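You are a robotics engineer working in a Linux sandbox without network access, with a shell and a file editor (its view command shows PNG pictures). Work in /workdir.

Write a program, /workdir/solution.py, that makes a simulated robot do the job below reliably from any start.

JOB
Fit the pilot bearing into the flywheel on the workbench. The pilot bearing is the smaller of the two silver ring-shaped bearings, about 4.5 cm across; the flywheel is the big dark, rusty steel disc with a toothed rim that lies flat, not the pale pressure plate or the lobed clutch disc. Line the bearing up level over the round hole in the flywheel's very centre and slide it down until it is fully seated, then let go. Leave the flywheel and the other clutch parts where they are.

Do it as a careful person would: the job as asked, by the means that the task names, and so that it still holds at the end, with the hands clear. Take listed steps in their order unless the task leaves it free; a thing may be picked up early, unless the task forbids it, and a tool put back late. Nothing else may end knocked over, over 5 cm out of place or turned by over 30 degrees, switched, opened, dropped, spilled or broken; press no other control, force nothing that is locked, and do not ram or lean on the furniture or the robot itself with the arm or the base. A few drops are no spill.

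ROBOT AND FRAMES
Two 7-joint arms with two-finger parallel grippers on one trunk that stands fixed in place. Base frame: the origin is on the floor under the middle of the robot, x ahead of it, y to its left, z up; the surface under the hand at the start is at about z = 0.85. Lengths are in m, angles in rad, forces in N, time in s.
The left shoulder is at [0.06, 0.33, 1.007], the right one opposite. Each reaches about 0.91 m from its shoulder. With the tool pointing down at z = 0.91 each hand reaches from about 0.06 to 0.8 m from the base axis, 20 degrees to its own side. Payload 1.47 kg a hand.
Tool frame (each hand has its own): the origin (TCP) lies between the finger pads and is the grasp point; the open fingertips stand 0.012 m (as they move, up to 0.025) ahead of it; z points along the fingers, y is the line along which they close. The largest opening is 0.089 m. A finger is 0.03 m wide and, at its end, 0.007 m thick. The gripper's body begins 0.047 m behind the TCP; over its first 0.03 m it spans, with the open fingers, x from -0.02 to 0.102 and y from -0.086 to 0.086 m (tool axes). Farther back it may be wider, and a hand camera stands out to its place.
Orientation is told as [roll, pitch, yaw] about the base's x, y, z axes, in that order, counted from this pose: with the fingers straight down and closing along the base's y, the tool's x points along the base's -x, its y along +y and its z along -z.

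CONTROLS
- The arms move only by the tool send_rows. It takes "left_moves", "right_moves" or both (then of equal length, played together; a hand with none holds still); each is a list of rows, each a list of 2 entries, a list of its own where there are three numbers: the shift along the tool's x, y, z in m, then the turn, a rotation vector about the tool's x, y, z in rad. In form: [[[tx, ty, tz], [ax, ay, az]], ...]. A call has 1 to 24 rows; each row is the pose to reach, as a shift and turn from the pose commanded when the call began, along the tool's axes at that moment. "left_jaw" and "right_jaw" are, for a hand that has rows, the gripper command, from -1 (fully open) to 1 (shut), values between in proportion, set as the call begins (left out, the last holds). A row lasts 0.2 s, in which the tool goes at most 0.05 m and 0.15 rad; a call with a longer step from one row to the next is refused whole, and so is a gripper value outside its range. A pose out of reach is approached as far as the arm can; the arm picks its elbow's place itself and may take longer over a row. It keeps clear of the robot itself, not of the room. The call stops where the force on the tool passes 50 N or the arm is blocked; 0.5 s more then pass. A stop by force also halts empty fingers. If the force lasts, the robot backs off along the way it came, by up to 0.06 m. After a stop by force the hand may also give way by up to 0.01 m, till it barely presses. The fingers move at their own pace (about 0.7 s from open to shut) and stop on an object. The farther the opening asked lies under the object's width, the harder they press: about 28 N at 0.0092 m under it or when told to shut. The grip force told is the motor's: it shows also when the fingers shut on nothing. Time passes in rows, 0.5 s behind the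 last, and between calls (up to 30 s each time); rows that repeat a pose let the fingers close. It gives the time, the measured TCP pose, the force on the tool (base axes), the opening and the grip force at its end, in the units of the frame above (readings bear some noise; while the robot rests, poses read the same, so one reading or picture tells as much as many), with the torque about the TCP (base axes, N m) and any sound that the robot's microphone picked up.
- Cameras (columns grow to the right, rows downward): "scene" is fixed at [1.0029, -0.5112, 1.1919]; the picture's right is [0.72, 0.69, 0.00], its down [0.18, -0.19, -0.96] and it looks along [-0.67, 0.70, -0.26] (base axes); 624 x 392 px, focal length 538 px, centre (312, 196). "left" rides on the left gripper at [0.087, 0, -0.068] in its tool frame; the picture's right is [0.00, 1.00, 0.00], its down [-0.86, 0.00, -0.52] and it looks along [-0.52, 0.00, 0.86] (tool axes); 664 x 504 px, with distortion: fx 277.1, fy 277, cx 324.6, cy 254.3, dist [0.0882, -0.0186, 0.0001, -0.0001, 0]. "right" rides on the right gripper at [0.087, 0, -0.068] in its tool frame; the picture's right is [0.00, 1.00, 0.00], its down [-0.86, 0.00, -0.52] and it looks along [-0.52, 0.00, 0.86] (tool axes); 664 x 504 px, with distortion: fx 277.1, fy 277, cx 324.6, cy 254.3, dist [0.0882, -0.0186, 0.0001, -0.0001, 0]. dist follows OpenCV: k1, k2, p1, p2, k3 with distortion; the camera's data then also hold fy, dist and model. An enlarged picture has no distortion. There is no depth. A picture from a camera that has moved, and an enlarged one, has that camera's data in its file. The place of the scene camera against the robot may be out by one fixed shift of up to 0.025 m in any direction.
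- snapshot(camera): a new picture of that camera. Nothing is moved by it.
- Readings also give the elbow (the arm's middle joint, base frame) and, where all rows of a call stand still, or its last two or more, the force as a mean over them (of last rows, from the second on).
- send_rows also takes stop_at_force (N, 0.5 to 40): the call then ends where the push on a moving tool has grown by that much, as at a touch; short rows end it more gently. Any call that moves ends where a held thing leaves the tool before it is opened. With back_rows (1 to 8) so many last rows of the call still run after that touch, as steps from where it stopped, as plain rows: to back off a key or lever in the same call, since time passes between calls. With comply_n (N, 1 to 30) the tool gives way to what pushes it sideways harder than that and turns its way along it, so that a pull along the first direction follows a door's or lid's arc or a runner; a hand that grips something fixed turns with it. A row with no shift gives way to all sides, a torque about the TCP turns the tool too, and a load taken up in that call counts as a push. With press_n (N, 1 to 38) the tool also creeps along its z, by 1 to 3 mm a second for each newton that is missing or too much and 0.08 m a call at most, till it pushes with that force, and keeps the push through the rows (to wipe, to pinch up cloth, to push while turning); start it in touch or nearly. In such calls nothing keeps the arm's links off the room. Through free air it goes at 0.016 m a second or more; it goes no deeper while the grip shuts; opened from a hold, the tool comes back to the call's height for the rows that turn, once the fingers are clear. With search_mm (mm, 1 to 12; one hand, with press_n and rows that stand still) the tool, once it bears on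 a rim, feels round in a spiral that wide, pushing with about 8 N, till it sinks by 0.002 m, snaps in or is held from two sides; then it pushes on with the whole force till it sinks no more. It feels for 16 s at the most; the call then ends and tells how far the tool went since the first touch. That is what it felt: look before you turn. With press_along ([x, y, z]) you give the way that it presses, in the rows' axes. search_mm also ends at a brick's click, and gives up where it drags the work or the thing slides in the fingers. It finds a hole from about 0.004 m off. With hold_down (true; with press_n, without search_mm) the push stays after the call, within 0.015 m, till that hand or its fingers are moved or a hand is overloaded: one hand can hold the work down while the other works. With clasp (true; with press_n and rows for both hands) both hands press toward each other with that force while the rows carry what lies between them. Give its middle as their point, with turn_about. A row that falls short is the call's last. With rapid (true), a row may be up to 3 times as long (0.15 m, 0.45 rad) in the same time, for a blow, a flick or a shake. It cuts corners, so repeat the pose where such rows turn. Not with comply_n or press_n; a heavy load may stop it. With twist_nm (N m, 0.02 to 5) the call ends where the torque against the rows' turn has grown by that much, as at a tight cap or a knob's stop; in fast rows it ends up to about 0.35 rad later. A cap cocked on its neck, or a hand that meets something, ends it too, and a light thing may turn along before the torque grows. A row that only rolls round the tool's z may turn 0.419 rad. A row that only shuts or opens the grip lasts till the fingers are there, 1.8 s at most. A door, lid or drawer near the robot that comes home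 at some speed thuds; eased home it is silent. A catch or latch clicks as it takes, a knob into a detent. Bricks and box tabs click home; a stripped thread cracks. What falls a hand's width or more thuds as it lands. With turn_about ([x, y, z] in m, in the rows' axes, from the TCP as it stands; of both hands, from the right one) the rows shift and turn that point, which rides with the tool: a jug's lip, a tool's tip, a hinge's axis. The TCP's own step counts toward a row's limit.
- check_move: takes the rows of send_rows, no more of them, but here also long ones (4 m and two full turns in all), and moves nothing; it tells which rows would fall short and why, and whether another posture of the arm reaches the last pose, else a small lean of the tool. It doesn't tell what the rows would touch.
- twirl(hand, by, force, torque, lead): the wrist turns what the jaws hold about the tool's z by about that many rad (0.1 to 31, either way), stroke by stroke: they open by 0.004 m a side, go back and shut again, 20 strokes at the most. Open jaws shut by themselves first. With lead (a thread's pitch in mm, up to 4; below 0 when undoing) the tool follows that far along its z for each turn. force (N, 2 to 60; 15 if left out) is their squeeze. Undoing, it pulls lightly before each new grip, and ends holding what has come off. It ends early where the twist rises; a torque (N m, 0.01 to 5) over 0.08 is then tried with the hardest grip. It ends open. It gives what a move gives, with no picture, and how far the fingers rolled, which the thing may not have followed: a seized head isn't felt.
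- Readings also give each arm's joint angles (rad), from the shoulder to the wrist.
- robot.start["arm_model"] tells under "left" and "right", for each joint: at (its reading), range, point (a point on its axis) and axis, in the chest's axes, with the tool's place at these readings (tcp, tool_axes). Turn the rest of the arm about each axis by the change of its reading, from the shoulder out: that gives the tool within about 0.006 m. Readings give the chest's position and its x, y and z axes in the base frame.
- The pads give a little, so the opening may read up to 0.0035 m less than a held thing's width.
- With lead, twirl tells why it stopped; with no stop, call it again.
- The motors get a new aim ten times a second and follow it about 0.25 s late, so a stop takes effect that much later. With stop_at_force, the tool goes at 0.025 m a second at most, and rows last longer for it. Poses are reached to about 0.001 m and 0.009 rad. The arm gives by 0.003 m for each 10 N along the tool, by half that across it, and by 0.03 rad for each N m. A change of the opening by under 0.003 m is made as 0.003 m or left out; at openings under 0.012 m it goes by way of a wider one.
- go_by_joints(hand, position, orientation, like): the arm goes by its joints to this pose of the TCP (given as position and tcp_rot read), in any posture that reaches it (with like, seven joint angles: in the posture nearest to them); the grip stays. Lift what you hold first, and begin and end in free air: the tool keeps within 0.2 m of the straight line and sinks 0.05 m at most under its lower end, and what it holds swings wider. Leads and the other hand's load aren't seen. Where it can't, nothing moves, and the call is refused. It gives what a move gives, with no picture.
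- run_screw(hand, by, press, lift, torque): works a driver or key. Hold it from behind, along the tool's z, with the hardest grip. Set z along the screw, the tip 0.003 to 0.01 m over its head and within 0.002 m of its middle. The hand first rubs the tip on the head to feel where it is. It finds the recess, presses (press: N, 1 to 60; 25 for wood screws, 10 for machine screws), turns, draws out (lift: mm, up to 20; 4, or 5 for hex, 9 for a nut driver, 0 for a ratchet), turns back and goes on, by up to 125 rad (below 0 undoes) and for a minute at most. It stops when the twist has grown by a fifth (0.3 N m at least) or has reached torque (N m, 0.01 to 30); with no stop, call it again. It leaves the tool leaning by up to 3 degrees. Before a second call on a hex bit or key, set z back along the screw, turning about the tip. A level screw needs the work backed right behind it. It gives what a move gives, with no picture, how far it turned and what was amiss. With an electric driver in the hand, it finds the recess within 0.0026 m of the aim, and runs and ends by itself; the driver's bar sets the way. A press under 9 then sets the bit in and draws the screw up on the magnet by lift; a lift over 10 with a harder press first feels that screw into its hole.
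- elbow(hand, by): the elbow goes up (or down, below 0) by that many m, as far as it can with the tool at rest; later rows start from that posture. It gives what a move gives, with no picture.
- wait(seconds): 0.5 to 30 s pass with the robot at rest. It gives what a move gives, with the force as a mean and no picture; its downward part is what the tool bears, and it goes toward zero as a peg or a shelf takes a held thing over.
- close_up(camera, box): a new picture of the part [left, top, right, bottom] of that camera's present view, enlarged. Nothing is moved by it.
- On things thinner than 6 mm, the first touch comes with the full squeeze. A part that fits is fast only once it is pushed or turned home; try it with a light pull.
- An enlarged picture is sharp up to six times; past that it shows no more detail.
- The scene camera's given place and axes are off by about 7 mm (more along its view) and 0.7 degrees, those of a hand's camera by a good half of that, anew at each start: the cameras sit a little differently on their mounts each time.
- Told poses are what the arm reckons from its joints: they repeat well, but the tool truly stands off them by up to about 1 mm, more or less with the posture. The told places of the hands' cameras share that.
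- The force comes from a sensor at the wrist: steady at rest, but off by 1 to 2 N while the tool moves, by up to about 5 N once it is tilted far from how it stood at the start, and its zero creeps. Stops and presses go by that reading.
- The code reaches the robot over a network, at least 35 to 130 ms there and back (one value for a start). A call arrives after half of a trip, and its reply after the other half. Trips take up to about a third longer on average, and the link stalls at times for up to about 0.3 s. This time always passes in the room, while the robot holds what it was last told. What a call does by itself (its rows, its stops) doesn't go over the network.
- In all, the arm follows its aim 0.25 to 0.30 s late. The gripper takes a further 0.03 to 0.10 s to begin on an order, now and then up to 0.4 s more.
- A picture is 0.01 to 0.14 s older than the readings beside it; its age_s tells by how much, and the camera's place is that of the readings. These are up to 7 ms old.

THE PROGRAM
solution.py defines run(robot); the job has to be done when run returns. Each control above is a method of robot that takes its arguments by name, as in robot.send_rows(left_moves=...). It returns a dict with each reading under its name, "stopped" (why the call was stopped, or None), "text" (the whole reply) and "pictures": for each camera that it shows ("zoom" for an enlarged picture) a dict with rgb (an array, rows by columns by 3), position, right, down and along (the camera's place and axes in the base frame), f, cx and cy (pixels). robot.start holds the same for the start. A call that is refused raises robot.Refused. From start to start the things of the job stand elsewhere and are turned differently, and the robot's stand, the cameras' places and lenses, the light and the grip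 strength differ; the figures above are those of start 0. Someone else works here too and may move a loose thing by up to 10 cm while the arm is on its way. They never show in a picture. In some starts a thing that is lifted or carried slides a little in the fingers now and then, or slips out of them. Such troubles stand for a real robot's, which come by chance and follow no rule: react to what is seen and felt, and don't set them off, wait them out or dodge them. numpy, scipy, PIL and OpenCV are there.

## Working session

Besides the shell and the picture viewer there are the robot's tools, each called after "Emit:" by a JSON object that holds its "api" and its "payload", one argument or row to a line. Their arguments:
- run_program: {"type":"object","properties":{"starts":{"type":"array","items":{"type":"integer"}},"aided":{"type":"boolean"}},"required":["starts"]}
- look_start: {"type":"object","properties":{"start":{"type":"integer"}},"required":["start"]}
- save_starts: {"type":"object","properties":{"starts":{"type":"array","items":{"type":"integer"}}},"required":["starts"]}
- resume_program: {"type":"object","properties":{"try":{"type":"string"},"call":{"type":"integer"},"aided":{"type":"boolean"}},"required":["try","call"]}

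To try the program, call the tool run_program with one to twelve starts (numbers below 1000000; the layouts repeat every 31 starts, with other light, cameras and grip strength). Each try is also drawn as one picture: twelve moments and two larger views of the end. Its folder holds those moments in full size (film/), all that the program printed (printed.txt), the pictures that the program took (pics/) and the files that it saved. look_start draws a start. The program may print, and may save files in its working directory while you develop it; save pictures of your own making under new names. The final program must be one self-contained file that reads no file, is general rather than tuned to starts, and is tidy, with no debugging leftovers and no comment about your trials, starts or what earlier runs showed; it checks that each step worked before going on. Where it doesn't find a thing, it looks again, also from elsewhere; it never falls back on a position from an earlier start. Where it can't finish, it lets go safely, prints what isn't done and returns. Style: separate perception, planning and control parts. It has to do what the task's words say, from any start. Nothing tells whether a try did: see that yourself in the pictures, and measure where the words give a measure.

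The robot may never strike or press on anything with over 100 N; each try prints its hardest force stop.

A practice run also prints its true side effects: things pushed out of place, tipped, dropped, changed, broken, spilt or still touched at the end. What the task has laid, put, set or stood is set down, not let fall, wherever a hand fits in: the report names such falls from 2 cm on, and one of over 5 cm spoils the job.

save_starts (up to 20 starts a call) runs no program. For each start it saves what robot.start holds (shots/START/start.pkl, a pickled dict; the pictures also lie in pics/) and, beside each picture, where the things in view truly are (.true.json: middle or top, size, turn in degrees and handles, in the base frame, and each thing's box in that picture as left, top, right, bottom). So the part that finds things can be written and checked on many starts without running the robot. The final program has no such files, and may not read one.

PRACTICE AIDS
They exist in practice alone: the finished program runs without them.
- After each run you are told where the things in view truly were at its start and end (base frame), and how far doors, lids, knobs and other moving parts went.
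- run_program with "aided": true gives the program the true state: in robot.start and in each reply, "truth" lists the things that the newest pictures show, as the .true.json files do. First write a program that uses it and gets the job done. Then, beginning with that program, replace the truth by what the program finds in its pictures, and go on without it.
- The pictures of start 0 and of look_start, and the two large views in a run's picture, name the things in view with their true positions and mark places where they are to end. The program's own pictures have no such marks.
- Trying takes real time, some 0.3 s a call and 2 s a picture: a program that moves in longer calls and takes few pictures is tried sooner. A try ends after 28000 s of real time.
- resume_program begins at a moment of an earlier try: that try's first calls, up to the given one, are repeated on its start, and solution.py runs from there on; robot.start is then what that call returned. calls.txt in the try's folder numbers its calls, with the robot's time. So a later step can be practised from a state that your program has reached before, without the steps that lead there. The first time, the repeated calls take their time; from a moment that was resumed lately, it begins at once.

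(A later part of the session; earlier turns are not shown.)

Emit:
{"api": "run_program", "payload": {
  "starts": [2,4,6,9,11,18,23,25,29,15],
  "aided": true
}}

```text
start 2: the program ran to its end; ended at 102 s after 82 calls; force stops 0; side effects: none; picture: runs/013_start2/film.png
truly, at the start (base frame, m): pilot bearing middle [0.512, 0.286, 0.855], turned -28.0 degrees; flywheel's centre bore top [0.691, 0.054, 0.857], turned -90.0 degrees; vice jaw middle [0.27, 0.76, 0.92], slid to 0.0 (shut 0.0, open 0.08); vice screw bar middle [0.195, 0.76, 0.896], turned to 0.0 degrees (shut 0.0, open 200.0); cover bolt middle [0.603, -0.034, 0.884], turned -90.0 degrees; plastic tag middle [0.58, 0.015, 0.851], turned -90.0 degrees; cover bolt middle [0.57, 0.086, 0.884], turned -90.0 degrees; plastic tag middle [0.581, -0.219, 0.851], turned -90.0 degrees; pressure plate middle [0.686, -0.161, 0.894], turned -90.0 degrees; spare cover bolt middle [0.58, 0.64, 0.863], turned -90.0 degrees; flywheel middle [0.691, 0.054, 0.875], turned -90.0 degrees; cardboard sheet middle [0.725, -0.037, 0.855], turned -90.0 degrees; terminal clamp bolt middle [0.631, -0.338, 0.861], turned to -0.0 degrees (shut 0.0, open 720.0); small washer middle [0.574, 0.21, 0.853], turned -90.0 degrees; red box flap middle [0.627, -0.34, 0.851], turned -90.0 degrees; cover bolt middle [0.659, 0.175, 0.884], turned -90.0 degrees
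truly, at the end (base frame, m): pilot bearing middle [0.691, 0.054, 0.863], turned -46.0 degrees; flywheel's centre bore top [0.691, 0.054, 0.857], turned -90.0 degrees; cover bolt middle [0.57, 0.086, 0.884], turned -90.0 degrees; cover bolt middle [0.658, 0.175, 0.884], turned -90.0 degrees; small washer middle [0.574, 0.21, 0.853], turned -90.0 degrees; cover bolt middle [0.602, -0.034, 0.884], turned -90.0 degrees; black card end middle [0.614, 0.218, 0.853], turned to 0.0 degrees (shut 0.0, open 150.0); plastic tag middle [0.58, 0.015, 0.851], turned -90.0 degrees; flywheel middle [0.691, 0.054, 0.875], turned -90.0 degrees; purple battery pack release button middle [0.672, 0.266, 0.895], slid to -0.0 (shut 0.0, open 0.003); oily cardboard middle [0.715, 0.075, 0.851], turned -90.0 degrees; purple battery pack middle [0.719, 0.256, 0.878], turned -102.0 degrees; cover bolt middle [0.779, 0.143, 0.884], turned -90.0 degrees; cardboard sheet middle [0.725, -0.037, 0.855], turned -90.0 degrees; cover bolt middle [0.812, 0.022, 0.884], turned -90.0 degrees; purple padded envelope middle [0.858, 0.126, 0.966], turned -91.0 degrees
truly, parts that move: vice jaw slides from 0 (shut) to 80 (open) mm: 0 at the start, 0 to 0 on the way, 0 at the end; vice screw bar turns from 0 (shut) to 200 (open) degrees: 0 at the start, 0 to 0 on the way, 0 at the end; terminal clamp bolt turns from 0 (shut) to 720 (open) degrees: -0 at the start, -0 to -0 on the way, -0 at the end; parts scale tare button slides from 0 (shut) to 2 (open) mm: -0 at the start, -0 to -0 on the way, -0 at the end; black card end turns from 0 (shut) to 150 (open) degrees: 0 at the start, 0 to 0 on the way, 0 at the end; purple battery pack release button slides from 0 (shut) to 3 (open) mm: -0 at the start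, -0 to -0 on the way, -0 at the end; black card end turns from 0 (shut) to 150 (open) degrees: 0 at the start, 0 to 0 on the way, 0 at the end; black card end turns from 0 (shut) to 150 (open) degrees: 0 at the start, 0 to 0 on the way, 0 at the end
The pilot bearing is seated in the flywheel.

start 4: the program ran to its end; ended at 173 s after 143 calls; force stops 0; side effects: none; picture: runs/013_start4/film.png
truly, at the start (base frame, m): pilot bearing middle [0.548, 0.003, 0.855], turned -162.0 degrees; flywheel's centre bore top [0.791, 0.054, 0.857], turned -90.0 degrees; plastic tag middle [0.681, -0.219, 0.851], turned -90.0 degrees; cover bolt middle [0.67, 0.086, 0.884], turned -90.0 degrees; small washer middle [0.674, 0.21, 0.853], turned -90.0 degrees; cover bolt middle [0.703, -0.034, 0.884], turned -90.0 degrees; black card end middle [0.715, 0.218, 0.853], turned to 0.0 degrees (shut 0.0, open 150.0); plastic tag middle [0.68, 0.015, 0.851], turned -90.0 degrees; terminal clamp bolt middle [0.731, -0.338, 0.861], turned to -0.0 degrees (shut 0.0, open 720.0); red box flap middle [0.727, -0.34, 0.851], turned -90.0 degrees; pressure plate middle [0.786, -0.161, 0.894], turned -90.0 degrees; cover bolt middle [0.759, 0.175, 0.884], turned -90.0 degrees; battery terminal clamp middle [0.732, -0.358, 0.859], turned -98.0 degrees; round cream release button middle [0.774, -0.336, 0.9], slid to -0.0 (shut 0.0, open 0.004); purple battery pack release button middle [0.773, 0.266, 0.895], slid to -0.0 (shut 0.0, open 0.003); flattened wiper sleeve middle [0.781, 0.216, 0.853], turned -90.0 degrees
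truly, at the end (base frame, m): pilot bearing middle [0.791, 0.054, 0.863], turned -145.0 degrees; flywheel's centre bore top [0.791, 0.054, 0.857], turned -90.0 degrees; cover bolt middle [0.67, 0.086, 0.884], turned -90.0 degrees; small washer middle [0.674, 0.21, 0.853], turned -90.0 degrees; plastic tag middle [0.68, 0.015, 0.851], turned -90.0 degrees; cover bolt middle [0.758, 0.175, 0.884], turned -90.0 degrees; cover bolt middle [0.702, -0.034, 0.884], turned -90.0 degrees; black card end middle [0.714, 0.218, 0.853], turned to 0.0 degrees (shut 0.0, open 150.0); flywheel middle [0.791, 0.054, 0.875], turned -90.0 degrees; flattened wiper sleeve middle [0.78, 0.216, 0.853], turned -90.0 degrees; oily cardboard middle [0.815, 0.075, 0.851], turned -90.0 degrees; purple battery pack middle [0.819, 0.256, 0.878], turned -102.0 degrees; cover bolt middle [0.879, 0.142, 0.884], turned -90.0 degrees; black card end middle [0.846, 0.215, 0.853], turned to 0.0 degrees (shut 0.0, open 150.0); cardboard sheet middle [0.825, -0.037, 0.855], turned -90.0 degrees; pressure plate middle [0.785, -0.161, 0.894], turned -90.0 degrees
truly, parts that move: black card end turns from 0 (shut) to 150 (open) degrees: 0 at the start, 0 to 0 on the way, 0 at the end; terminal clamp bolt turns from 0 (shut) to 720 (open) degrees: -0 at the start, -0 to -0 on the way, -0 at the end; round cream release button slides from 0 (shut) to 4 (open) mm: -0 at the start, -0 to -0 on the way, -0 at the end; purple battery pack release button slides from 0 (shut) to 3 (open) mm: -0 at the start, -0 to -0 on the way, -0 at the end; black card end turns from 0 (shut) to 150 (open) degrees: 0 at the start, 0 to 0 on the way, 0 at the end; black card end turns from 0 (shut) to 150 (open) degrees: 0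 at the start, 0 to 0 on the way, 0 at the end
The pilot bearing is seated in the flywheel.

start 6: the program ran to its end; ended at 91 s after 68 calls; force stops 0; side effects: none; picture: runs/013_start6/film.png
truly, at the start (base frame, m): pilot bearing middle [0.388, 0.258, 0.855], turned 57.0 degrees; flywheel's centre bore top [0.741, 0.054, 0.857], turned -90.0 degrees; cover bolt middle [0.62, 0.086, 0.884], turned -90.0 degrees; cover bolt middle [0.653, -0.034, 0.884], turned -90.0 degrees; plastic tag middle [0.63, 0.015, 0.851], turned -90.0 degrees; plastic tag middle [0.631, -0.219, 0.851], turned -90.0 degrees; small washer middle [0.624, 0.21, 0.853], turned -90.0 degrees; pressure plate middle [0.736, -0.161, 0.894], turned -90.0 degrees; parts scale tare button middle [0.639, 0.47, 0.869], slid to -0.0 (shut 0.0, open 0.002); flywheel middle [0.741, 0.054, 0.875], turned -90.0 degrees; cover bolt middle [0.709, 0.175, 0.884], turned -90.0 degrees; black card end middle [0.665, 0.218, 0.853], turned to 0.0 degrees (shut 0.0, open 150.0); purple battery pack release button middle [0.723, 0.266, 0.895], slid to -0.0 (shut 0.0, open 0.003); cardboard sheet middle [0.775, -0.037, 0.855], turned -90.0 degrees
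truly, at the end (base frame, m): pilot bearing middle [0.741, 0.054, 0.863], turned 47.0 degrees; flywheel's centre bore top [0.741, 0.054, 0.857], turned -90.0 degrees; cover bolt middle [0.62, 0.086, 0.884], turned -90.0 degrees; cover bolt middle [0.708, 0.175, 0.884], turned -90.0 degrees; small washer middle [0.624, 0.21, 0.853], turned -90.0 degrees; cover bolt middle [0.652, -0.034, 0.884], turned -90.0 degrees; plastic tag middle [0.63, 0.015, 0.851], turned -90.0 degrees; black card end middle [0.664, 0.218, 0.853], turned to 0.0 degrees (shut 0.0, open 150.0); purple battery pack release button middle [0.723, 0.266, 0.895], slid to -0.0 (shut 0.0, open 0.003); flywheel middle [0.741, 0.054, 0.875], turned -90.0 degrees; oily cardboard middle [0.765, 0.075, 0.851], turned -90.0 degrees; purple battery pack middle [0.769, 0.256, 0.878], turned -102.0 degrees; cover bolt middle [0.829, 0.142, 0.884], turned -90.0 degrees; black card end middle [0.797, 0.215, 0.853], turned to 0.0 degrees (shut 0.0, open 150.0); cardboard sheet middle [0.775, -0.037, 0.855], turned -90.0 degrees; cover bolt middle [0.862, 0.022, 0.884], turned -90.0 degrees
truly, parts that move: parts scale tare button slides from 0 (shut) to 2 (open) mm: -0 at the start, -0 to -0 on the way, -0 at the end; black card end turns from 0 (shut) to 150 (open) degrees: 0 at the start, 0 to 0 on the way, 0 at the end; purple battery pack release button slides from 0 (shut) to 3 (open) mm: -0 at the start, -0 to -0 on the way, -0 at the end; black card end turns from 0 (shut) to 150 (open) degrees: 0 at the start, 0 to 0 on the way, 0 at the end; black card end turns from 0 (shut) to 150 (open) degrees: 0 at the start, 0 to 0 on the way, 0 at the end
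The pilot bearing is seated in the flywheel.

start 9: the program ran to its end; ended at 169 s after 134 calls; force stops 0; side effects: none; picture: runs/013_start9/film.png
truly, at the start (base frame, m): pilot bearing middle [0.399, -0.021, 0.855], turned -45.0 degrees; flywheel's centre bore top [0.691, -0.046, 0.857], turned -90.0 degrees; small washer middle [0.574, 0.11, 0.853], turned -90.0 degrees; cover bolt middle [0.603, -0.134, 0.884], turned -90.0 degrees; cover bolt middle [0.57, -0.014, 0.884], turned -90.0 degrees; plastic tag middle [0.58, -0.085, 0.851], turned -90.0 degrees; black card end middle [0.615, 0.118, 0.853], turned to 0.0 degrees (shut 0.0, open 150.0); plastic tag middle [0.581, -0.319, 0.851], turned -90.0 degrees; purple battery pack release button middle [0.673, 0.166, 0.895], slid to -0.0 (shut 0.0, open 0.003); cover bolt middle [0.659, 0.075, 0.884], turned -90.0 degrees; pressure plate middle [0.686, -0.261, 0.894], turned -90.0 degrees; flattened wiper sleeve middle [0.68, 0.116, 0.853], turned -90.0 degrees; purple battery pack middle [0.719, 0.156, 0.878], turned -102.0 degrees; flywheel middle [0.691, -0.046, 0.875], turned -90.0 degrees
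truly, at the end (base frame, m): pilot bearing middle [0.69, -0.044, 0.863], turned -54.0 degrees; flywheel's centre bore top [0.69, -0.045, 0.857], turned -90.0 degrees; cover bolt middle [0.601, -0.133, 0.884], turned -90.0 degrees; cover bolt middle [0.569, -0.012, 0.884], turned -90.0 degrees; plastic tag middle [0.58, -0.085, 0.851], turned -90.0 degrees; flywheel middle [0.69, -0.045, 0.875], turned -90.0 degrees; pressure plate middle [0.684, -0.26, 0.894], turned -90.0 degrees; cardboard sheet middle [0.724, -0.136, 0.855], turned -90.0 degrees; cover bolt middle [0.657, 0.076, 0.884], turned -90.0 degrees; plastic tag middle [0.581, -0.319, 0.851], turned -90.0 degrees; oily cardboard middle [0.714, -0.025, 0.851], turned -90.0 degrees; small washer middle [0.574, 0.111, 0.853], turned -90.0 degrees; cover bolt middle [0.81, -0.077, 0.884], turned -90.0 degrees; clutch disc middle [0.865, -0.161, 0.95], turned -89.0 degrees; black card end middle [0.614, 0.118, 0.853], turned to 0.0 degrees (shut 0.0, open 150.0); cover bolt middle [0.778, 0.043, 0.884], turned -90.0 degrees
truly, parts that move: black card end turns from 0 (shut) to 150 (open) degrees: 0 at the start, 0 to 0 on the way, 0 at the end; purple battery pack release button slides from 0 (shut) to 3 (open) mm: -0 at the start, -0 to -0 on the way, -0 at the end; black card end turns from 0 (shut) to 150 (open) degrees: 0 at the start, 0 to 0 on the way, 0 at the end; black card end turns from 0 (shut) to 150 (open) degrees: 0 at the start, 0 to 0 on the way, 0 at the end; black card end turns from 0 (shut) to 150 (open) degrees: 0 at the start, 0 to 0 on the way, 0 at the end; black card end turns from 0 (shut) to 150 (open) degrees: 0 at the start, 0 to 0 on the way, 0 at the end; black card end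 turns from 0 (shut) to 150 (open) degrees: 0 at the start, 0 to 0 on the way, 0 at the end; black card end turns from 0 (shut) to 150 (open) degrees: 0 at the start, 0 to 0 on the way, 0 at the end
The pilot bearing is seated in the flywheel.

start 11: the program ran to its end; ended at 106 s after 82 calls; force stops 0; side effects: none; picture: runs/013_start11/film.png
truly, at the start (base frame, m): pilot bearing middle [0.428, 0.077, 0.855], turned 73.0 degrees; flywheel's centre bore top [0.791, -0.046, 0.857], turned -90.0 degrees; cover bolt middle [0.67, -0.014, 0.884], turned -90.0 degrees; cover bolt middle [0.703, -0.134, 0.884], turned -90.0 degrees; plastic tag middle [0.68, -0.085, 0.851], turned -90.0 degrees; small washer middle [0.674, 0.11, 0.853], turned -90.0 degrees; black card end middle [0.715, 0.118, 0.853], turned to 0.0 degrees (shut 0.0, open 150.0)
truly, at the end (base frame, m): pilot bearing middle [0.791, -0.046, 0.863], turned 46.0 degrees; flywheel's centre bore top [0.791, -0.046, 0.857], turned -90.0 degrees; cover bolt middle [0.702, -0.134, 0.884], turned -90.0 degrees; cover bolt middle [0.67, -0.014, 0.884], turned -90.0 degrees; plastic tag middle [0.68, -0.085, 0.851], turned -90.0 degrees; flywheel middle [0.791, -0.046, 0.875], turned -90.0 degrees; pressure plate middle [0.785, -0.261, 0.894], turned -90.0 degrees; plastic tag middle [0.681, -0.319, 0.851], turned -90.0 degrees; cover bolt middle [0.758, 0.075, 0.884], turned -90.0 degrees; small washer middle [0.674, 0.11, 0.853], turned -90.0 degrees; cardboard sheet middle [0.825, -0.137, 0.855], turned -90.0 degrees; black card end middle [0.714, 0.118, 0.853], turned to 0.0 degrees (shut 0.0, open 150.0); oily cardboard middle [0.815, -0.025, 0.851], turned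 -90.0 degrees; flattened wiper sleeve middle [0.78, 0.116, 0.853], turned -90.0 degrees; purple battery pack release button middle [0.773, 0.166, 0.895], slid to -0.0 (shut 0.0, open 0.003); cover bolt middle [0.911, -0.078, 0.884], turned -90.0 degrees
truly, parts that move: black card end turns from 0 (shut) to 150 (open) degrees: 0 at the start, 0 to 0 on the way, 0 at the end; black card end turns from 0 (shut) to 150 (open) degrees: 0 at the start, 0 to 0 on the way, 0 at the end; purple battery pack release button slides from 0 (shut) to 3 (open) mm: -0 at the start, -0 to -0 on the way, -0 at the end; parts scale tare button slides from 0 (shut) to 2 (open) mm: -0 at the start, -0 to -0 on the way, -0 at the end; black card end turns from 0 (shut) to 150 (open) degrees: 0 at the start, 0 to 0 on the way, 0 at the end
The pilot bearing is seated in the flywheel.

start 18: the program ran to its end; ended at 119 s after 86 calls; force stops 0; side effects: none; picture: runs/013_start18/film.png
truly, at the start (base frame, m): pilot bearing middle [0.389, -0.218, 0.855], turned 61.0 degrees; flywheel's centre bore top [0.741, 0.004, 0.857], turned -90.0 degrees; cover bolt middle [0.62, 0.036, 0.884], turned -90.0 degrees; plastic tag middle [0.631, -0.269, 0.851], turned -90.0 degrees; small washer middle [0.624, 0.16, 0.853], turned -90.0 degrees; plastic tag middle [0.63, -0.035, 0.851], turned -90.0 degrees; cover bolt middle [0.653, -0.084, 0.884], turned -90.0 degrees; black card end middle [0.665, 0.168, 0.853], turned to 0.0 degrees (shut 0.0, open 150.0); terminal clamp bolt middle [0.681, -0.388, 0.861], turned to -0.0 degrees (shut 0.0, open 720.0); cover bolt middle [0.709, 0.125, 0.884], turned -90.0 degrees; red box flap middle [0.677, -0.39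, 0.851], turned -90.0 degrees; battery terminal clamp middle [0.682, -0.408, 0.859], turned -98.0 degrees; pressure plate middle [0.736, -0.211, 0.894], turned -90.0 degrees; round cream release button middle [0.724, -0.386, 0.9], slid to -0.0 (shut 0.0, open 0.004); purple battery pack release button middle [0.723, 0.216, 0.895], slid to -0.0 (shut 0.0, open 0.003); flywheel middle [0.741, 0.004, 0.875], turned -90.0 degrees
truly, at the end (base frame, m): pilot bearing middle [0.741, 0.005, 0.863], turned 82.0 degrees; flywheel's centre bore top [0.741, 0.004, 0.857], turned -90.0 degrees; cover bolt middle [0.652, -0.084, 0.884], turned -90.0 degrees; cover bolt middle [0.62, 0.036, 0.884], turned -90.0 degrees; plastic tag middle [0.63, -0.035, 0.851], turned -90.0 degrees; pressure plate middle [0.735, -0.211, 0.894], turned -90.0 degrees; plastic tag middle [0.631, -0.269, 0.851], turned -90.0 degrees; flywheel middle [0.741, 0.004, 0.875], turned -90.0 degrees; cardboard sheet middle [0.775, -0.087, 0.855], turned -90.0 degrees; cover bolt middle [0.708, 0.125, 0.884], turned -90.0 degrees; round cream release button middle [0.724, -0.386, 0.9], slid to -0.0 (shut 0.0, open 0.004); oily cardboard middle [0.765, 0.025, 0.851], turned -90.0 degrees; small washer middle [0.624, 0.16, 0.853], turned -90.0 degrees; terminal clamp bolt middle [0.68, -0.388, 0.861], turned to -0.0 degrees (shut 0.0, open 720.0); cover bolt middle [0.861, -0.028, 0.884], turned -90.0 degrees; red box flap middle [0.677, -0.39, 0.851], turned -90.0 degrees
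truly, parts that move: black card end turns from 0 (shut) to 150 (open) degrees: 0 at the start, 0 to 0 on the way, 0 at the end; terminal clamp bolt turns from 0 (shut) to 720 (open) degrees: -0 at the start, -0 to -0 on the way, -0 at the end; round cream release button slides from 0 (shut) to 4 (open) mm: -0 at the start, -0 to -0 on the way, -0 at the end; purple battery pack release button slides from 0 (shut) to 3 (open) mm: -0 at the start, -0 to -0 on the way, -0 at the end; black card end turns from 0 (shut) to 150 (open) degrees: 0 at the start, 0 to 0 on the way, 0 at the end; black card end turns from 0 (shut) to 150 (open) degrees: 0 at the start, 0 to 0 on the way, 0 at the end
The pilot bearing is seated in the flywheel.

start 23: the program ran to its end; ended at 98 s after 78 calls; force stops 0; side effects: none; picture: runs/013_start23/film.png
truly, at the start (base frame, m): pilot bearing middle [0.56, -0.11, 0.855], turned -95.0 degrees; flywheel's centre bore top [0.741, 0.054, 0.857], turned -90.0 degrees; cover bolt middle [0.62, 0.086, 0.884], turned -90.0 degrees; small washer middle [0.624, 0.21, 0.853], turned -90.0 degrees; plastic tag middle [0.63, 0.015, 0.851], turned -90.0 degrees; cover bolt middle [0.653, -0.034, 0.884], turned -90.0 degrees; black card end middle [0.665, 0.218, 0.853], turned to 0.0 degrees (shut 0.0, open 150.0); cover bolt middle [0.709, 0.175, 0.884], turned -90.0 degrees; plastic tag middle [0.631, -0.219, 0.851], turned -90.0 degrees; purple battery pack release button middle [0.723, 0.266, 0.895], slid to -0.0 (shut 0.0, open 0.003); flywheel middle [0.741, 0.054, 0.875], turned -90.0 degrees; flattened wiper sleeve middle [0.73, 0.216, 0.853], turned -90.0 degrees
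truly, at the end (base frame, m): pilot bearing middle [0.741, 0.055, 0.863], turned -95.0 degrees; flywheel's centre bore top [0.741, 0.054, 0.857], turned -90.0 degrees; cover bolt middle [0.652, -0.034, 0.884], turned -90.0 degrees; plastic tag middle [0.631, -0.219, 0.851], turned -90.0 degrees; pressure plate middle [0.735, -0.161, 0.894], turned -90.0 degrees; plastic tag middle [0.63, 0.015, 0.851], turned -90.0 degrees; cover bolt middle [0.62, 0.087, 0.884], turned -90.0 degrees; cardboard sheet middle [0.775, -0.037, 0.855], turned -90.0 degrees; round cream release button middle [0.724, -0.336, 0.9], slid to -0.0 (shut 0.0, open 0.004); flywheel middle [0.741, 0.054, 0.875], turned -90.0 degrees; terminal clamp bolt middle [0.68, -0.337, 0.861], turned to -0.0 degrees (shut 0.0, open 720.0); red box flap middle [0.677, -0.339, 0.851], turned -90.0 degrees; battery terminal clamp middle [0.682, -0.358, 0.859], turned -98.0 degrees; dusty battery pack middle [0.775, -0.326, 0.884], turned -85.0 degrees; cover bolt middle [0.708, 0.175, 0.884], turned -90.0 degrees; clutch disc middle [0.918, -0.062, 0.951], turned -90.0 degrees
truly, parts that move: black card end turns from 0 (shut) to 150 (open) degrees: 0 at the start, 0 to 0 on the way, 0 at the end; purple battery pack release button slides from 0 (shut) to 3 (open) mm: -0 at the start, -0 to -0 on the way, -0 at the end; round cream release button slides from 0 (shut) to 4 (open) mm: -0 at the start, -0 to -0 on the way, -0 at the end; terminal clamp bolt turns from 0 (shut) to 720 (open) degrees: -0 at the start, -0 to -0 on the way, -0 at the end; black card end turns from 0 (shut) to 150 (open) degrees: 0 at the start, 0 to 0 on the way, 0 at the end; black card end turns from 0 (shut) to 150 (open)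 degrees: 0 at the start, 0 to 0 on the way, 0 at the end; black card end turns from 0 (shut) to 150 (open) degrees: 0 at the start, 0 to 0 on the way, 0 at the end; black card end turns from 0 (shut) to 150 (open) degrees: 0 at the start, 0 to 0 on the way, 0 at the end
The pilot bearing is seated in the flywheel.

start 25: the program ran to its end; ended at 118 s after 89 calls; force stops 0; side effects: none; picture: runs/013_start25/film.png
truly, at the start (base frame, m): pilot bearing middle [0.311, 0.084, 0.855], turned 99.0 degrees; flywheel's centre bore top [0.691, 0.054, 0.857], turned -90.0 degrees; small washer middle [0.574, 0.21, 0.853], turned -90.0 degrees; cover bolt middle [0.57, 0.086, 0.884], turned -90.0 degrees; black card end middle [0.615, 0.218, 0.853], turned to 0.0 degrees (shut 0.0, open 150.0); cover bolt middle [0.659, 0.175, 0.884], turned -90.0 degrees; purple battery pack release button middle [0.673, 0.266, 0.895], slid to -0.0 (shut 0.0, open 0.003); cover bolt middle [0.603, -0.034, 0.884], turned -90.0 degrees; plastic tag middle [0.581, -0.219, 0.851], turned -90.0 degrees; flattened wiper sleeve middle [0.681, 0.216, 0.853], turned -90.0 degrees; plastic tag middle [0.58, 0.015, 0.851], turned -90.0 degrees; parts scale tare button middle [0.589, 0.47, 0.869], slid to -0.0 (shut 0.0, open 0.002); purple battery pack middle [0.719, 0.256, 0.878], turned -102.0 degrees; pressure plate middle [0.686, -0.161, 0.894], turned -90.0 degrees; flywheel middle [0.691, 0.054, 0.875], turned -90.0 degrees; black card end middle [0.747, 0.215, 0.853], turned to 0.0 degrees (shut 0.0, open 150.0)
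truly, at the end (base frame, m): pilot bearing middle [0.691, 0.054, 0.863], turned 123.0 degrees; flywheel's centre bore top [0.691, 0.054, 0.857], turned -90.0 degrees; cover bolt middle [0.57, 0.086, 0.884], turned -90.0 degrees; cover bolt middle [0.658, 0.175, 0.884], turned -90.0 degrees; small washer middle [0.574, 0.21, 0.853], turned -90.0 degrees; cover bolt middle [0.602, -0.034, 0.884], turned -90.0 degrees; plastic tag middle [0.58, 0.015, 0.851], turned -90.0 degrees; black card end middle [0.614, 0.218, 0.853], turned to 0.0 degrees (shut 0.0, open 150.0); flywheel middle [0.691, 0.054, 0.875], turned -90.0 degrees; purple battery pack release button middle [0.672, 0.266, 0.895], slid to -0.0 (shut 0.0, open 0.003); oily cardboard middle [0.715, 0.075, 0.851], turned -90.0 degrees; purple battery pack middle [0.719, 0.256, 0.878], turned -102.0 degrees; cover bolt middle [0.779, 0.142, 0.884], turned -90.0 degrees; cardboard sheet middle [0.725, -0.037, 0.855], turned -90.0 degrees; cover bolt middle [0.811, 0.022, 0.884], turned -90.0 degrees; purple padded envelope middle [0.858, 0.125, 0.966], turned -91.0 degrees
truly, parts that move: black card end turns from 0 (shut) to 150 (open) degrees: 0 at the start, 0 to 0 on the way, 0 at the end; purple battery pack release button slides from 0 (shut) to 3 (open) mm: -0 at the start, -0 to -0 on the way, -0 at the end; parts scale tare button slides from 0 (shut) to 2 (open) mm: -0 at the start, -0 to -0 on the way, -0 at the end; black card end turns from 0 (shut) to 150 (open) degrees: 0 at the start, 0 to 0 on the way, 0 at the end; spare purple pack release button slides from 0 (shut) to 3 (open) mm: -0 at the start, -0 to -0 on the way, -0 at the end; black card end turns from 0 (shut) to 150 (open)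 degrees: 0 at the start, 0 to 0 on the way, 0 at the end
The pilot bearing is seated in the flywheel.

start 29: the program ran to its end; ended at 192 s after 155 calls; force stops 0; side effects: none; picture: runs/013_start29/film.png
truly, at the start (base frame, m): pilot bearing middle [0.344, -0.088, 0.855], turned -20.0 degrees; flywheel's centre bore top [0.741, 0.004, 0.857], turned -90.0 degrees; cover bolt middle [0.62, 0.036, 0.884], turned -90.0 degrees; plastic tag middle [0.631, -0.269, 0.851], turned -90.0 degrees; small washer middle [0.624, 0.16, 0.853], turned -90.0 degrees; cover bolt middle [0.653, -0.084, 0.884], turned -90.0 degrees; black card end middle [0.665, 0.168, 0.853], turned to 0.0 degrees (shut 0.0, open 150.0); plastic tag middle [0.63, -0.035, 0.851], turned -90.0 degrees; cover bolt middle [0.709, 0.125, 0.884], turned -90.0 degrees; pressure plate middle [0.736, -0.211, 0.894], turned -90.0 degrees; terminal clamp bolt middle [0.681, -0.388, 0.861], turned to -0.0 degrees (shut 0.0, open 720.0); red box flap middle [0.677, -0.39, 0.851], turned -90.0 degrees; battery terminal clamp middle [0.682, -0.408, 0.859], turned -98.0 degrees; purple battery pack release button middle [0.723, 0.216, 0.895], slid to -0.0 (shut 0.0, open 0.003); round cream release button middle [0.724, -0.386, 0.9], slid to -0.0 (shut 0.0, open 0.004); flattened wiper sleeve middle [0.731, 0.166, 0.853], turned -90.0 degrees
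truly, at the end (base frame, m): pilot bearing middle [0.741, 0.004, 0.863], turned -30.0 degrees; flywheel's centre bore top [0.741, 0.004, 0.857], turned -90.0 degrees; cover bolt middle [0.652, -0.084, 0.884], turned -90.0 degrees; cover bolt middle [0.62, 0.036, 0.884], turned -90.0 degrees; plastic tag middle [0.63, -0.035, 0.851], turned -90.0 degrees; pressure plate middle [0.735, -0.211, 0.894], turned -90.0 degrees; plastic tag middle [0.631, -0.269, 0.851], turned -90.0 degrees; flywheel middle [0.741, 0.004, 0.875], turned -90.0 degrees; cardboard sheet middle [0.775, -0.087, 0.855], turned -90.0 degrees; cover bolt middle [0.708, 0.125, 0.884], turned -90.0 degrees; round cream release button middle [0.724, -0.386, 0.9], slid to -0.0 (shut 0.0, open 0.004); oily cardboard middle [0.765, 0.025, 0.851], turned -90.0 degrees; terminal clamp bolt middle [0.68, -0.388, 0.861], turned to -0.0 degrees (shut 0.0, open 720.0); small washer middle [0.624, 0.16, 0.853], turned -90.0 degrees; red box flap middle [0.677, -0.39, 0.851], turned -90.0 degrees; cover bolt middle [0.862, -0.028, 0.884], turned -90.0 degrees
truly, parts that move: black card end turns from 0 (shut) to 150 (open) degrees: 0 at the start, 0 to 0 on the way, 0 at the end; terminal clamp bolt turns from 0 (shut) to 720 (open) degrees: -0 at the start, -0 to -0 on the way, -0 at the end; purple battery pack release button slides from 0 (shut) to 3 (open) mm: -0 at the start, -0 to -0 on the way, -0 at the end; round cream release button slides from 0 (shut) to 4 (open) mm: -0 at the start, -0 to -0 on the way, -0 at the end; black card end turns from 0 (shut) to 150 (open) degrees: 0 at the start, 0 to 0 on the way, 0 at the end; black card end turns from 0 (shut) to 150 (open) degrees: 0 at the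 start, 0 to 0 on the way, 0 at the end
The pilot bearing is seated in the flywheel.

start 15: the program ran to its end; ended at 136 s after 113 calls; force stops 0; side effects: none; picture: runs/013_start15/film.png
truly, at the start (base frame, m): pilot bearing middle [0.492, 0.247, 0.855], turned 145.0 degrees; flywheel's centre bore top [0.741, 0.004, 0.857], turned -90.0 degrees; cover bolt middle [0.62, 0.036, 0.884], turned -90.0 degrees; cover bolt middle [0.653, -0.084, 0.884], turned -90.0 degrees; plastic tag middle [0.63, -0.035, 0.851], turned -90.0 degrees; plastic tag middle [0.631, -0.269, 0.851], turned -90.0 degrees; small washer middle [0.624, 0.16, 0.853], turned -90.0 degrees; pressure plate middle [0.736, -0.211, 0.894], turned -90.0 degrees; flywheel middle [0.741, 0.004, 0.875], turned -90.0 degrees; cover bolt middle [0.709, 0.125, 0.884], turned -90.0 degrees; black card end middle [0.665, 0.168, 0.853], turned to 0.0 degrees (shut 0.0, open 150.0); cardboard sheet middle [0.775, -0.087, 0.855], turned -90.0 degrees
truly, at the end (base frame, m): pilot bearing middle [0.741, 0.005, 0.863], turned 126.0 degrees; flywheel's centre bore top [0.741, 0.004, 0.857], turned -90.0 degrees; cover bolt middle [0.62, 0.036, 0.884], turned -90.0 degrees; small washer middle [0.624, 0.16, 0.853], turned -90.0 degrees; cover bolt middle [0.708, 0.125, 0.884], turned -90.0 degrees; black card end middle [0.664, 0.168, 0.853], turned to 0.0 degrees (shut 0.0, open 150.0); purple battery pack release button middle [0.722, 0.216, 0.895], slid to -0.0 (shut 0.0, open 0.003); plastic tag middle [0.63, -0.035, 0.851], turned -90.0 degrees; flattened wiper sleeve middle [0.73, 0.166, 0.853], turned -90.0 degrees; cover bolt middle [0.652, -0.084, 0.884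], turned -90.0 degrees; flywheel middle [0.741, 0.004, 0.875], turned -90.0 degrees; purple battery pack middle [0.769, 0.206, 0.878], turned -102.0 degrees; oily cardboard middle [0.765, 0.025, 0.851], turned -90.0 degrees; cover bolt middle [0.829, 0.093, 0.884], turned -90.0 degrees; parts scale tare button middle [0.639, 0.42, 0.869], slid to -0.0 (shut 0.0, open 0.002); cardboard sheet middle [0.775, -0.087, 0.855], turned -90.0 degrees
truly, parts that move: black card end turns from 0 (shut) to 150 (open) degrees: 0 at the start, 0 to 0 on the way, 0 at the end; black card end turns from 0 (shut) to 150 (open) degrees: 0 at the start, 0 to 0 on the way, 0 at the end; purple battery pack release button slides from 0 (shut) to 3 (open) mm: -0 at the start, -0 to -0 on the way, -0 at the end; black card end turns from 0 (shut) to 150 (open) degrees: 0 at the start, 0 to 0 on the way, 0 at the end; parts scale tare button slides from 0 (shut) to 2 (open) mm: -0 at the start, -0 to -0 on the way, -0 at the end
The pilot bearing is seated in the flywheel.
```

```bash
cd /workdir && python3 sm.py 013; grep -h settle runs/013_start{2,11}/dbg.txt | cut -c1-70 | head -36
```

```text
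013_start2 fly@7 cal 0.21 L22 [t0 f3.9] pick_+ carry+ [t0 f4.2] [t0 f4.3 -0.0,0.8,2.4] [t0 f4.2 0.1,-0.4,2.3] [t0 f4.3 0.3,-0.4,2.1] [t0 f3.9 -0.0,-0.7,-3.2] inser+ press+  82 101.9 | OK
013_start4 fly@7 cal 0.27 L22 [t0 f3.4] pick_+ STOPPED send_rows stopped in row 4 (left hand): the held thi@36 carryX@36 [t0 f3.8] pick_+ STOPPED send_rows stopped in row 3 (left hand): the held thi@59 carryX@59 [t0 f4.0] pick_+ carry+ [t0 f4.1] [t0 f4.2 0.0,0.1,2.1] [t0 f4.0 0.6,0.5,3.1] [t0 f4.6 -0.3,-0.3,1.9] [t1 f4.1 -0.4,0.1,0.8] [t0 f4.1 -0.4,0.2,4.0] [t1 f5.5 -0.2,0.2,1.8] [t1 f4.1 0.5,-0.1,-3.4] inser+ press+ 143 173.2 | OK
013_start6 fly@7 cal 0.29 L22 [t0 f3.7] pick_+ carry+ [t0 f3.6] [t0 f3.7 0.8,1.1,2.6] [t0 f3.9 -0.6,-0.1,2.1] [t0 f4.0 -0.2,0.0,-2.7] inser+ press+  68  91.0 | OK
013_start9 fly@7 cal 0.26 R22 [t0 f3.7] pick_+ STOPPED send_rows stopped in row 4 (right hand): the held th@35 carryX@35 [t0 f4.3] pick_+ carry+ [t1 f3.8] [t0 f4.3 -0.2,-0.0,2.2] [t0 f4.3 -0.2,0.1,3.4] [t0 f4.1 0.1,0.1,-0.0] [t0 f4.3 0.1,0.1,4.4] [t0 f4.0 0.5,0.1,3.2] [t0 f4.3 0.5,-0.1,0.3] SEARCH [t9 f4.5 -0.4,0.4,-2.8] [t9 f4.6 0.6,0.6,-2.7] [t0 f4.1 -0.4,0.2,2.9] [t0 f4.6 0.1,0.5,1.7] [t0 f4.7 -0.4,-0.3,2.6] [t0 f4.7 0.2,-0.2,-3.1] inser+ press+ 134 168.5 | OK
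013_start11 fly@6 fly@13 cal 0.36 R25 [t0 f4.1] pick_+ carry+ [t0 f4.0] [t0 f3.9 -0.4,0.6,2.2] [t0 f4.2 1.1,-0.1,2.1] [t0 f3.9 -0.3,0.2,3.3] [t0 f4.0 0.1,0.4,-3.3] inser+ press+  82 106.4 | OK
013_start15 fly@7 cal 0.31 L22 [t1 f4.4] pick_+ STOPPED send_rows stopped in row 3 (left hand): the held thi@34 carryX@34 [t1 f3.0] pick_+ carry+ [t1 f3.1] [t1 f3.2 -0.3,-0.4,2.5] [t1 f3.1 -0.1,0.9,2.7] [t1 f2.9 -0.4,-0.7,1.8] [t2 f3.3 0.5,-0.0,0.5] [t2 f3.2 0.4,-0.0,5.0] [t0 f3.2 0.2,0.1,2.5] [t0 f3.2 0.2,-0.1,-1.8] inser+ press+ 113 136.3 | OK
013_start18 fly@7 cal 0.44 R22 none pick_X@23 [t0 f4.2] pick_+ carry+ [t1 f3.9] [t1 f3.5 -0.2,-0.2,2.5] [t1 f3.9 -0.2,0.8,1.4] [t1 f3.8 -0.3,-0.2,2.5] [t1 f3.9 0.0,0.6,-3.6] inser+ press+  86 118.8 | OK
013_start23 fly@7 cal 0.23 R22 [t0 f4.1] pick_+ carry+ [t1 f4.2] [t1 f4.2 0.5,0.0,2.4] [t1 f4.1 -0.5,0.7,2.5] [t1 f4.3 -0.5,0.9,2.6] [t1 f4.3 0.2,-0.1,-3.3] inser+ press+  78  97.6 | OK
013_start25 fly@6 cal 0.16 L22 [t1 f4.1] pick_+ STOPPED send_rows stopped in row 4 (left hand): the held thi@33 carryX@33 [t1 f3.8] pick_+ carry+ [t6 f6.9] [t1 f7.3 -0.3,-0.1,2.3] [t1 f7.4 0.4,0.4,-6.4] inser+ press+  89 118.1 | OK
013_start29 fly@7 cal 0.15 R22 [t0 f3.7] pick_+ STOPPED send_rows stopped in row 7 (right hand): the held th@35 carryX@35 [t0 f4.1] pick_+ carryX@58 [t0 f4.2] pick_+ STOPPED send_rows stopped in row 4 (right hand): the held th@83 carryX@83 [t0 f4.9] pick_+ carry+ [t1 f4.6] [t1 f4.4 -0.6,-0.2,2.3] [t1 f4.4 0.2,0.8,1.6] [t1 f4.4 -0.1,-0.1,3.0] [t1 f4.7 -0.4,-0.4,-4.5] inser+ press+ 155 192.1 | OK
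[ 27  42.8]   settle (2.5 -0.4 -7.3) -> (-0.4 0.4 -0.1)
[ 28  43.8]   settle (-0.4 0.4 -0.1) -> (0.2 -0.8 0.0)
[ 29  44.8]   settle (0.2 -0.8 0.0) -> (-0.5 0.3 0.0)
[ 30  45.8]   settle (-0.5 0.3 0.0) -> (-0.5 0.3 0.0)
[ 39  58.6]   settle (0.6 -0.7 27.5) -> (-0.2 -0.5 0.5)
[ 40  59.6]   settle (-0.2 -0.5 0.5) -> (1.0 -0.1 0.1)
[ 41  60.6]   settle (1.0 -0.1 0.1) -> (-0.5 0.1 0.2)
[ 42  61.6]   settle (-0.5 0.1 0.2) -> (-0.5 0.1 0.0)
[ 45  63.2]   settle (-0.3 0.6 -0.3) -> (0.0 -0.2 -0.7)
[ 46  64.2]   settle (0.0 -0.2 -0.7) -> (0.3 -0.3 0.4)
[ 47  65.2]   settle (0.3 -0.3 0.4) -> (0.0 0.9 0.2)
[ 48  66.2]   settle (0.0 0.9 0.2) -> (0.3 -0.4 -0.3)
[ 51  67.8]   settle (0.2 -0.4 -0.3) -> (0.2 -0.3 -0.1)
[ 52  68.8]   settle (0.2 -0.3 -0.1) -> (-1.0 0.4 0.5)
[ 53  69.8]   settle (-1.0 0.4 0.5) -> (0.4 -0.3 0.0)
[ 54  70.8]   settle (0.4 -0.3 0.0) -> (0.3 -0.3 -0.3)
[ 57  72.3]   settle (0.3 -0.4 -0.4) -> (-0.0 0.7 0.2)
[ 58  73.3]   settle (-0.0 0.7 0.2) -> (-0.4 -0.8 -0.1)
[ 59  74.5]   settle (-0.4 -0.8 -0.1) -> (0.1 0.8 -0.6)
[ 60  75.5]   settle (0.1 0.8 -0.6) -> (0.6 -0.5 0.0)
[ 33  54.2]   settle (1.2 1.5 -7.3) -> (-0.4 -0.4 -0.2)
[ 34  55.2]   settle (-0.4 -0.4 -0.2) -> (-0.3 -0.1 -0.1)
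[ 43  67.5]   settle (0.3 -0.8 30.1) -> (0.8 -0.5 -0.1)
[ 44  68.5]   settle (0.8 -0.5 -0.1) -> (-0.3 -0.0 0.4)
[ 45  69.5]   settle (-0.3 -0.0 0.4) -> (-0.3 0.3 -0.1)
[ 46  70.5]   settle (-0.3 0.3 -0.1) -> (-0.2 0.3 -0.4)
[ 49  71.9]   settle (-0.5 0.4 -0.2) -> (0.1 -0.4 0.4)
[ 50  72.9]   settle (0.1 -0.4 0.4) -> (0.1 -0.3 0.5)
[ 51  73.8]   settle (0.1 -0.3 0.5) -> (-0.5 0.3 -0.9)
[ 52  74.8]   settle (-0.5 0.3 -0.9) -> (1.1 0.2 -0.0)
[ 55  76.3]   settle (1.1 0.1 -0.3) -> (-0.4 0.4 0.3)
[ 56  77.2]   settle (-0.4 0.4 0.3) -> (0.4 -0.8 -0.0)
[ 57  78.2]   settle (0.4 -0.8 -0.0) -> (-0.4 0.2 -0.4)
[ 58  79.2]   settle (-0.4 0.2 -0.4) -> (-0.2 0.5 0.5)
```

```bash
cd /workdir && for s in 4 9 15 25 29; do echo "== $s"; grep -B3 -A8 -E "carry = False" runs/013_start$s/dbg.txt | grep -E "see_held|STOPPED|carry|see_bearing|TEXT" | cut -c1-170; done; cat runs/013_start29/calls.txt | sed -n '30,37p;53,60p;78,85p' | tr '\n' ';'
```

```text
== 4
[ 33  49.2]  > carry
[ 36  53.5]   STOPPED send_rows stopped in row 4 (left hand): the held thing left the tool; the commanded pose is now the measured one
[ 36  53.5]  carry = False 
[ 44  62.3]   see_bearing (600.0 48.9 861.0) -> D((599.6 48.6 861.3) tilt 0.7@54 s0.98) true [0.6, 0.049, 0.855] 0
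[ 49  70.5]   see_bearing (599.6 48.6 861.3) -> D((600.5 48.7 861.3) tilt 0.6@28 s0.83) true [0.6, 0.049, 0.855] 0
[ 58  81.5]  > carry
[ 59  83.5]   STOPPED send_rows stopped in row 3 (left hand): the held thing left the tool; the commanded pose is now the measured one
[ 59  83.5]  carry = False 
[ 67  92.2]   see_bearing (602.0 54.2 861.0) -> D((601.9 54.5 861.1) tilt 0.9@58 s0.95) true [0.602, 0.055, 0.855] 0
[ 72 100.4]   see_bearing (601.9 54.5 861.1) -> D((602.7 54.6 861.3) tilt 0.6@28 s0.83) true [0.602, 0.055, 0.855] 0
== 9
[ 32  47.7]  > carry
[ 35  52.2]   STOPPED send_rows stopped in row 4 (right hand): the held thing left the tool; the commanded pose is now the measured one
[ 35  52.2]  carry = False 
[ 43  60.8]   see_bearing (483.9 -42.7 861.0) -> D((484.2 -42.8 861.6) tilt 0.4@-95 s1.00) true [0.485, -0.043, 0.855] 0
[ 48  69.2]   see_bearing (484.2 -42.8 861.6) -> D((484.2 -43.0 861.7) tilt 0.4@-104 s0.83) true [0.485, -0.043, 0.855] 0
== 15
[ 33  48.8]  > carry
[ 34  50.5]   STOPPED send_rows stopped in row 3 (left hand): the held thing left the tool; the commanded pose is now the measured one
[ 34  50.5]  carry = False 
[ 42  59.2]   see_bearing (487.1 238.8 861.0) -> D((487.2 238.8 861.4) tilt 0.8@159 s0.98) true [0.488, 0.239, 0.855] 0
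[ 47  67.7]   see_bearing (487.2 238.8 861.4) -> D((486.7 238.6 861.0) tilt 0.7@-148 s0.92) true [0.488, 0.239, 0.855] 0
== 25
[ 31  46.7]  > carry
[ 33  49.4]   STOPPED send_rows stopped in row 4 (left hand): the held thing left the tool; the commanded pose is now the measured one
[ 33  49.4]  carry = False 
[ 41  58.0]   see_bearing (317.8 85.2 861.0) -> D((316.9 84.9 861.4) tilt 0.7@139 s0.98) true [0.318, 0.085, 0.855] 0
[ 46  66.3]   see_bearing (316.9 84.9 861.4) -> D((316.3 85.0 861.5) tilt 0.6@145 s0.93) true [0.318, 0.085, 0.855] 0
== 29
[ 33  48.2]  > carry
[ 35  51.4]   STOPPED send_rows stopped in row 7 (right hand): the held thing left the tool; the commanded pose is now the measured one
[ 35  51.4]  carry = False 
[ 43  60.0]   see_bearing (395.0 -67.0 861.0) -> D((395.3 -66.8 861.8) tilt 0.4@127 s0.97) true [0.396, -0.067, 0.855] 0
[ 48  68.2]   see_bearing (395.3 -66.8 861.8) -> D((395.0 -66.1 861.5) tilt 0.5@104 s0.87) true [0.396, -0.067, 0.855] 0
[ 57  79.0]   see_held = D((394.7 -65.0 861.2) tilt 0.3@88 s0.76) free 4.1 back 3.1 off (-346.0 -69.8 -24.2) op 0.0432 true [0.395, -0.066, 0.856] 0
[ 57  79.0]  > carry
[ 58  80.6]  carry = False 
[ 66  89.1]   see_bearing (393.9 -65.6 861.0) -> D((393.8 -65.9 861.2) tilt 0.4@127 s1.00) true [0.394, -0.066, 0.855] 0
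[ 71  97.1]   see_bearing (393.8 -65.9 861.2) -> D((393.4 -65.3 861.2) tilt 0.5@103 s0.87) true [0.394, -0.066, 0.855] 0
[ 80 107.9]  > carry
[ 83 112.9]   STOPPED send_rows stopped in row 4 (right hand): the held thing left the tool; the commanded pose is now the measured one
[ 83 112.9]  carry = False 
[ 91 121.5]   see_bearing (522.5 5.8 861.0) -> D((522.5 5.2 861.1) tilt 0.4@95 s1.00) true [0.523, 0.005, 0.855] 0
[ 96 129.6]   see_bearing (522.5 5.2 861.1) -> D((522.1 5.8 861.0) tilt 0.3@102 s0.82) true [0.523, 0.005, 0.855] 0
30 45.6 s send_rows;31 46.6 s send_rows;32 48.2 s send_rows;33 48.3 s close_up;34 49.8 s send_rows;35 51.4 s send_rows;36 53.0 s wait;37 54.8 s send_rows;53 75.2 s send_rows;54 76.2 s send_rows;55 77.2 s send_rows;56 79.0 s send_rows;57 79.1 s close_up;58 80.6 s send_rows;59 82.1 s wait;60 83.9 s send_rows;78 106.1 s send_rows;79 107.9 s send_rows;80 107.9 s close_up;81 109.4 s send_rows;82 111.8 s send_rows;83 112.9 s send_rows;84 114.5 s wait;85 116.3 s send_rows;
```

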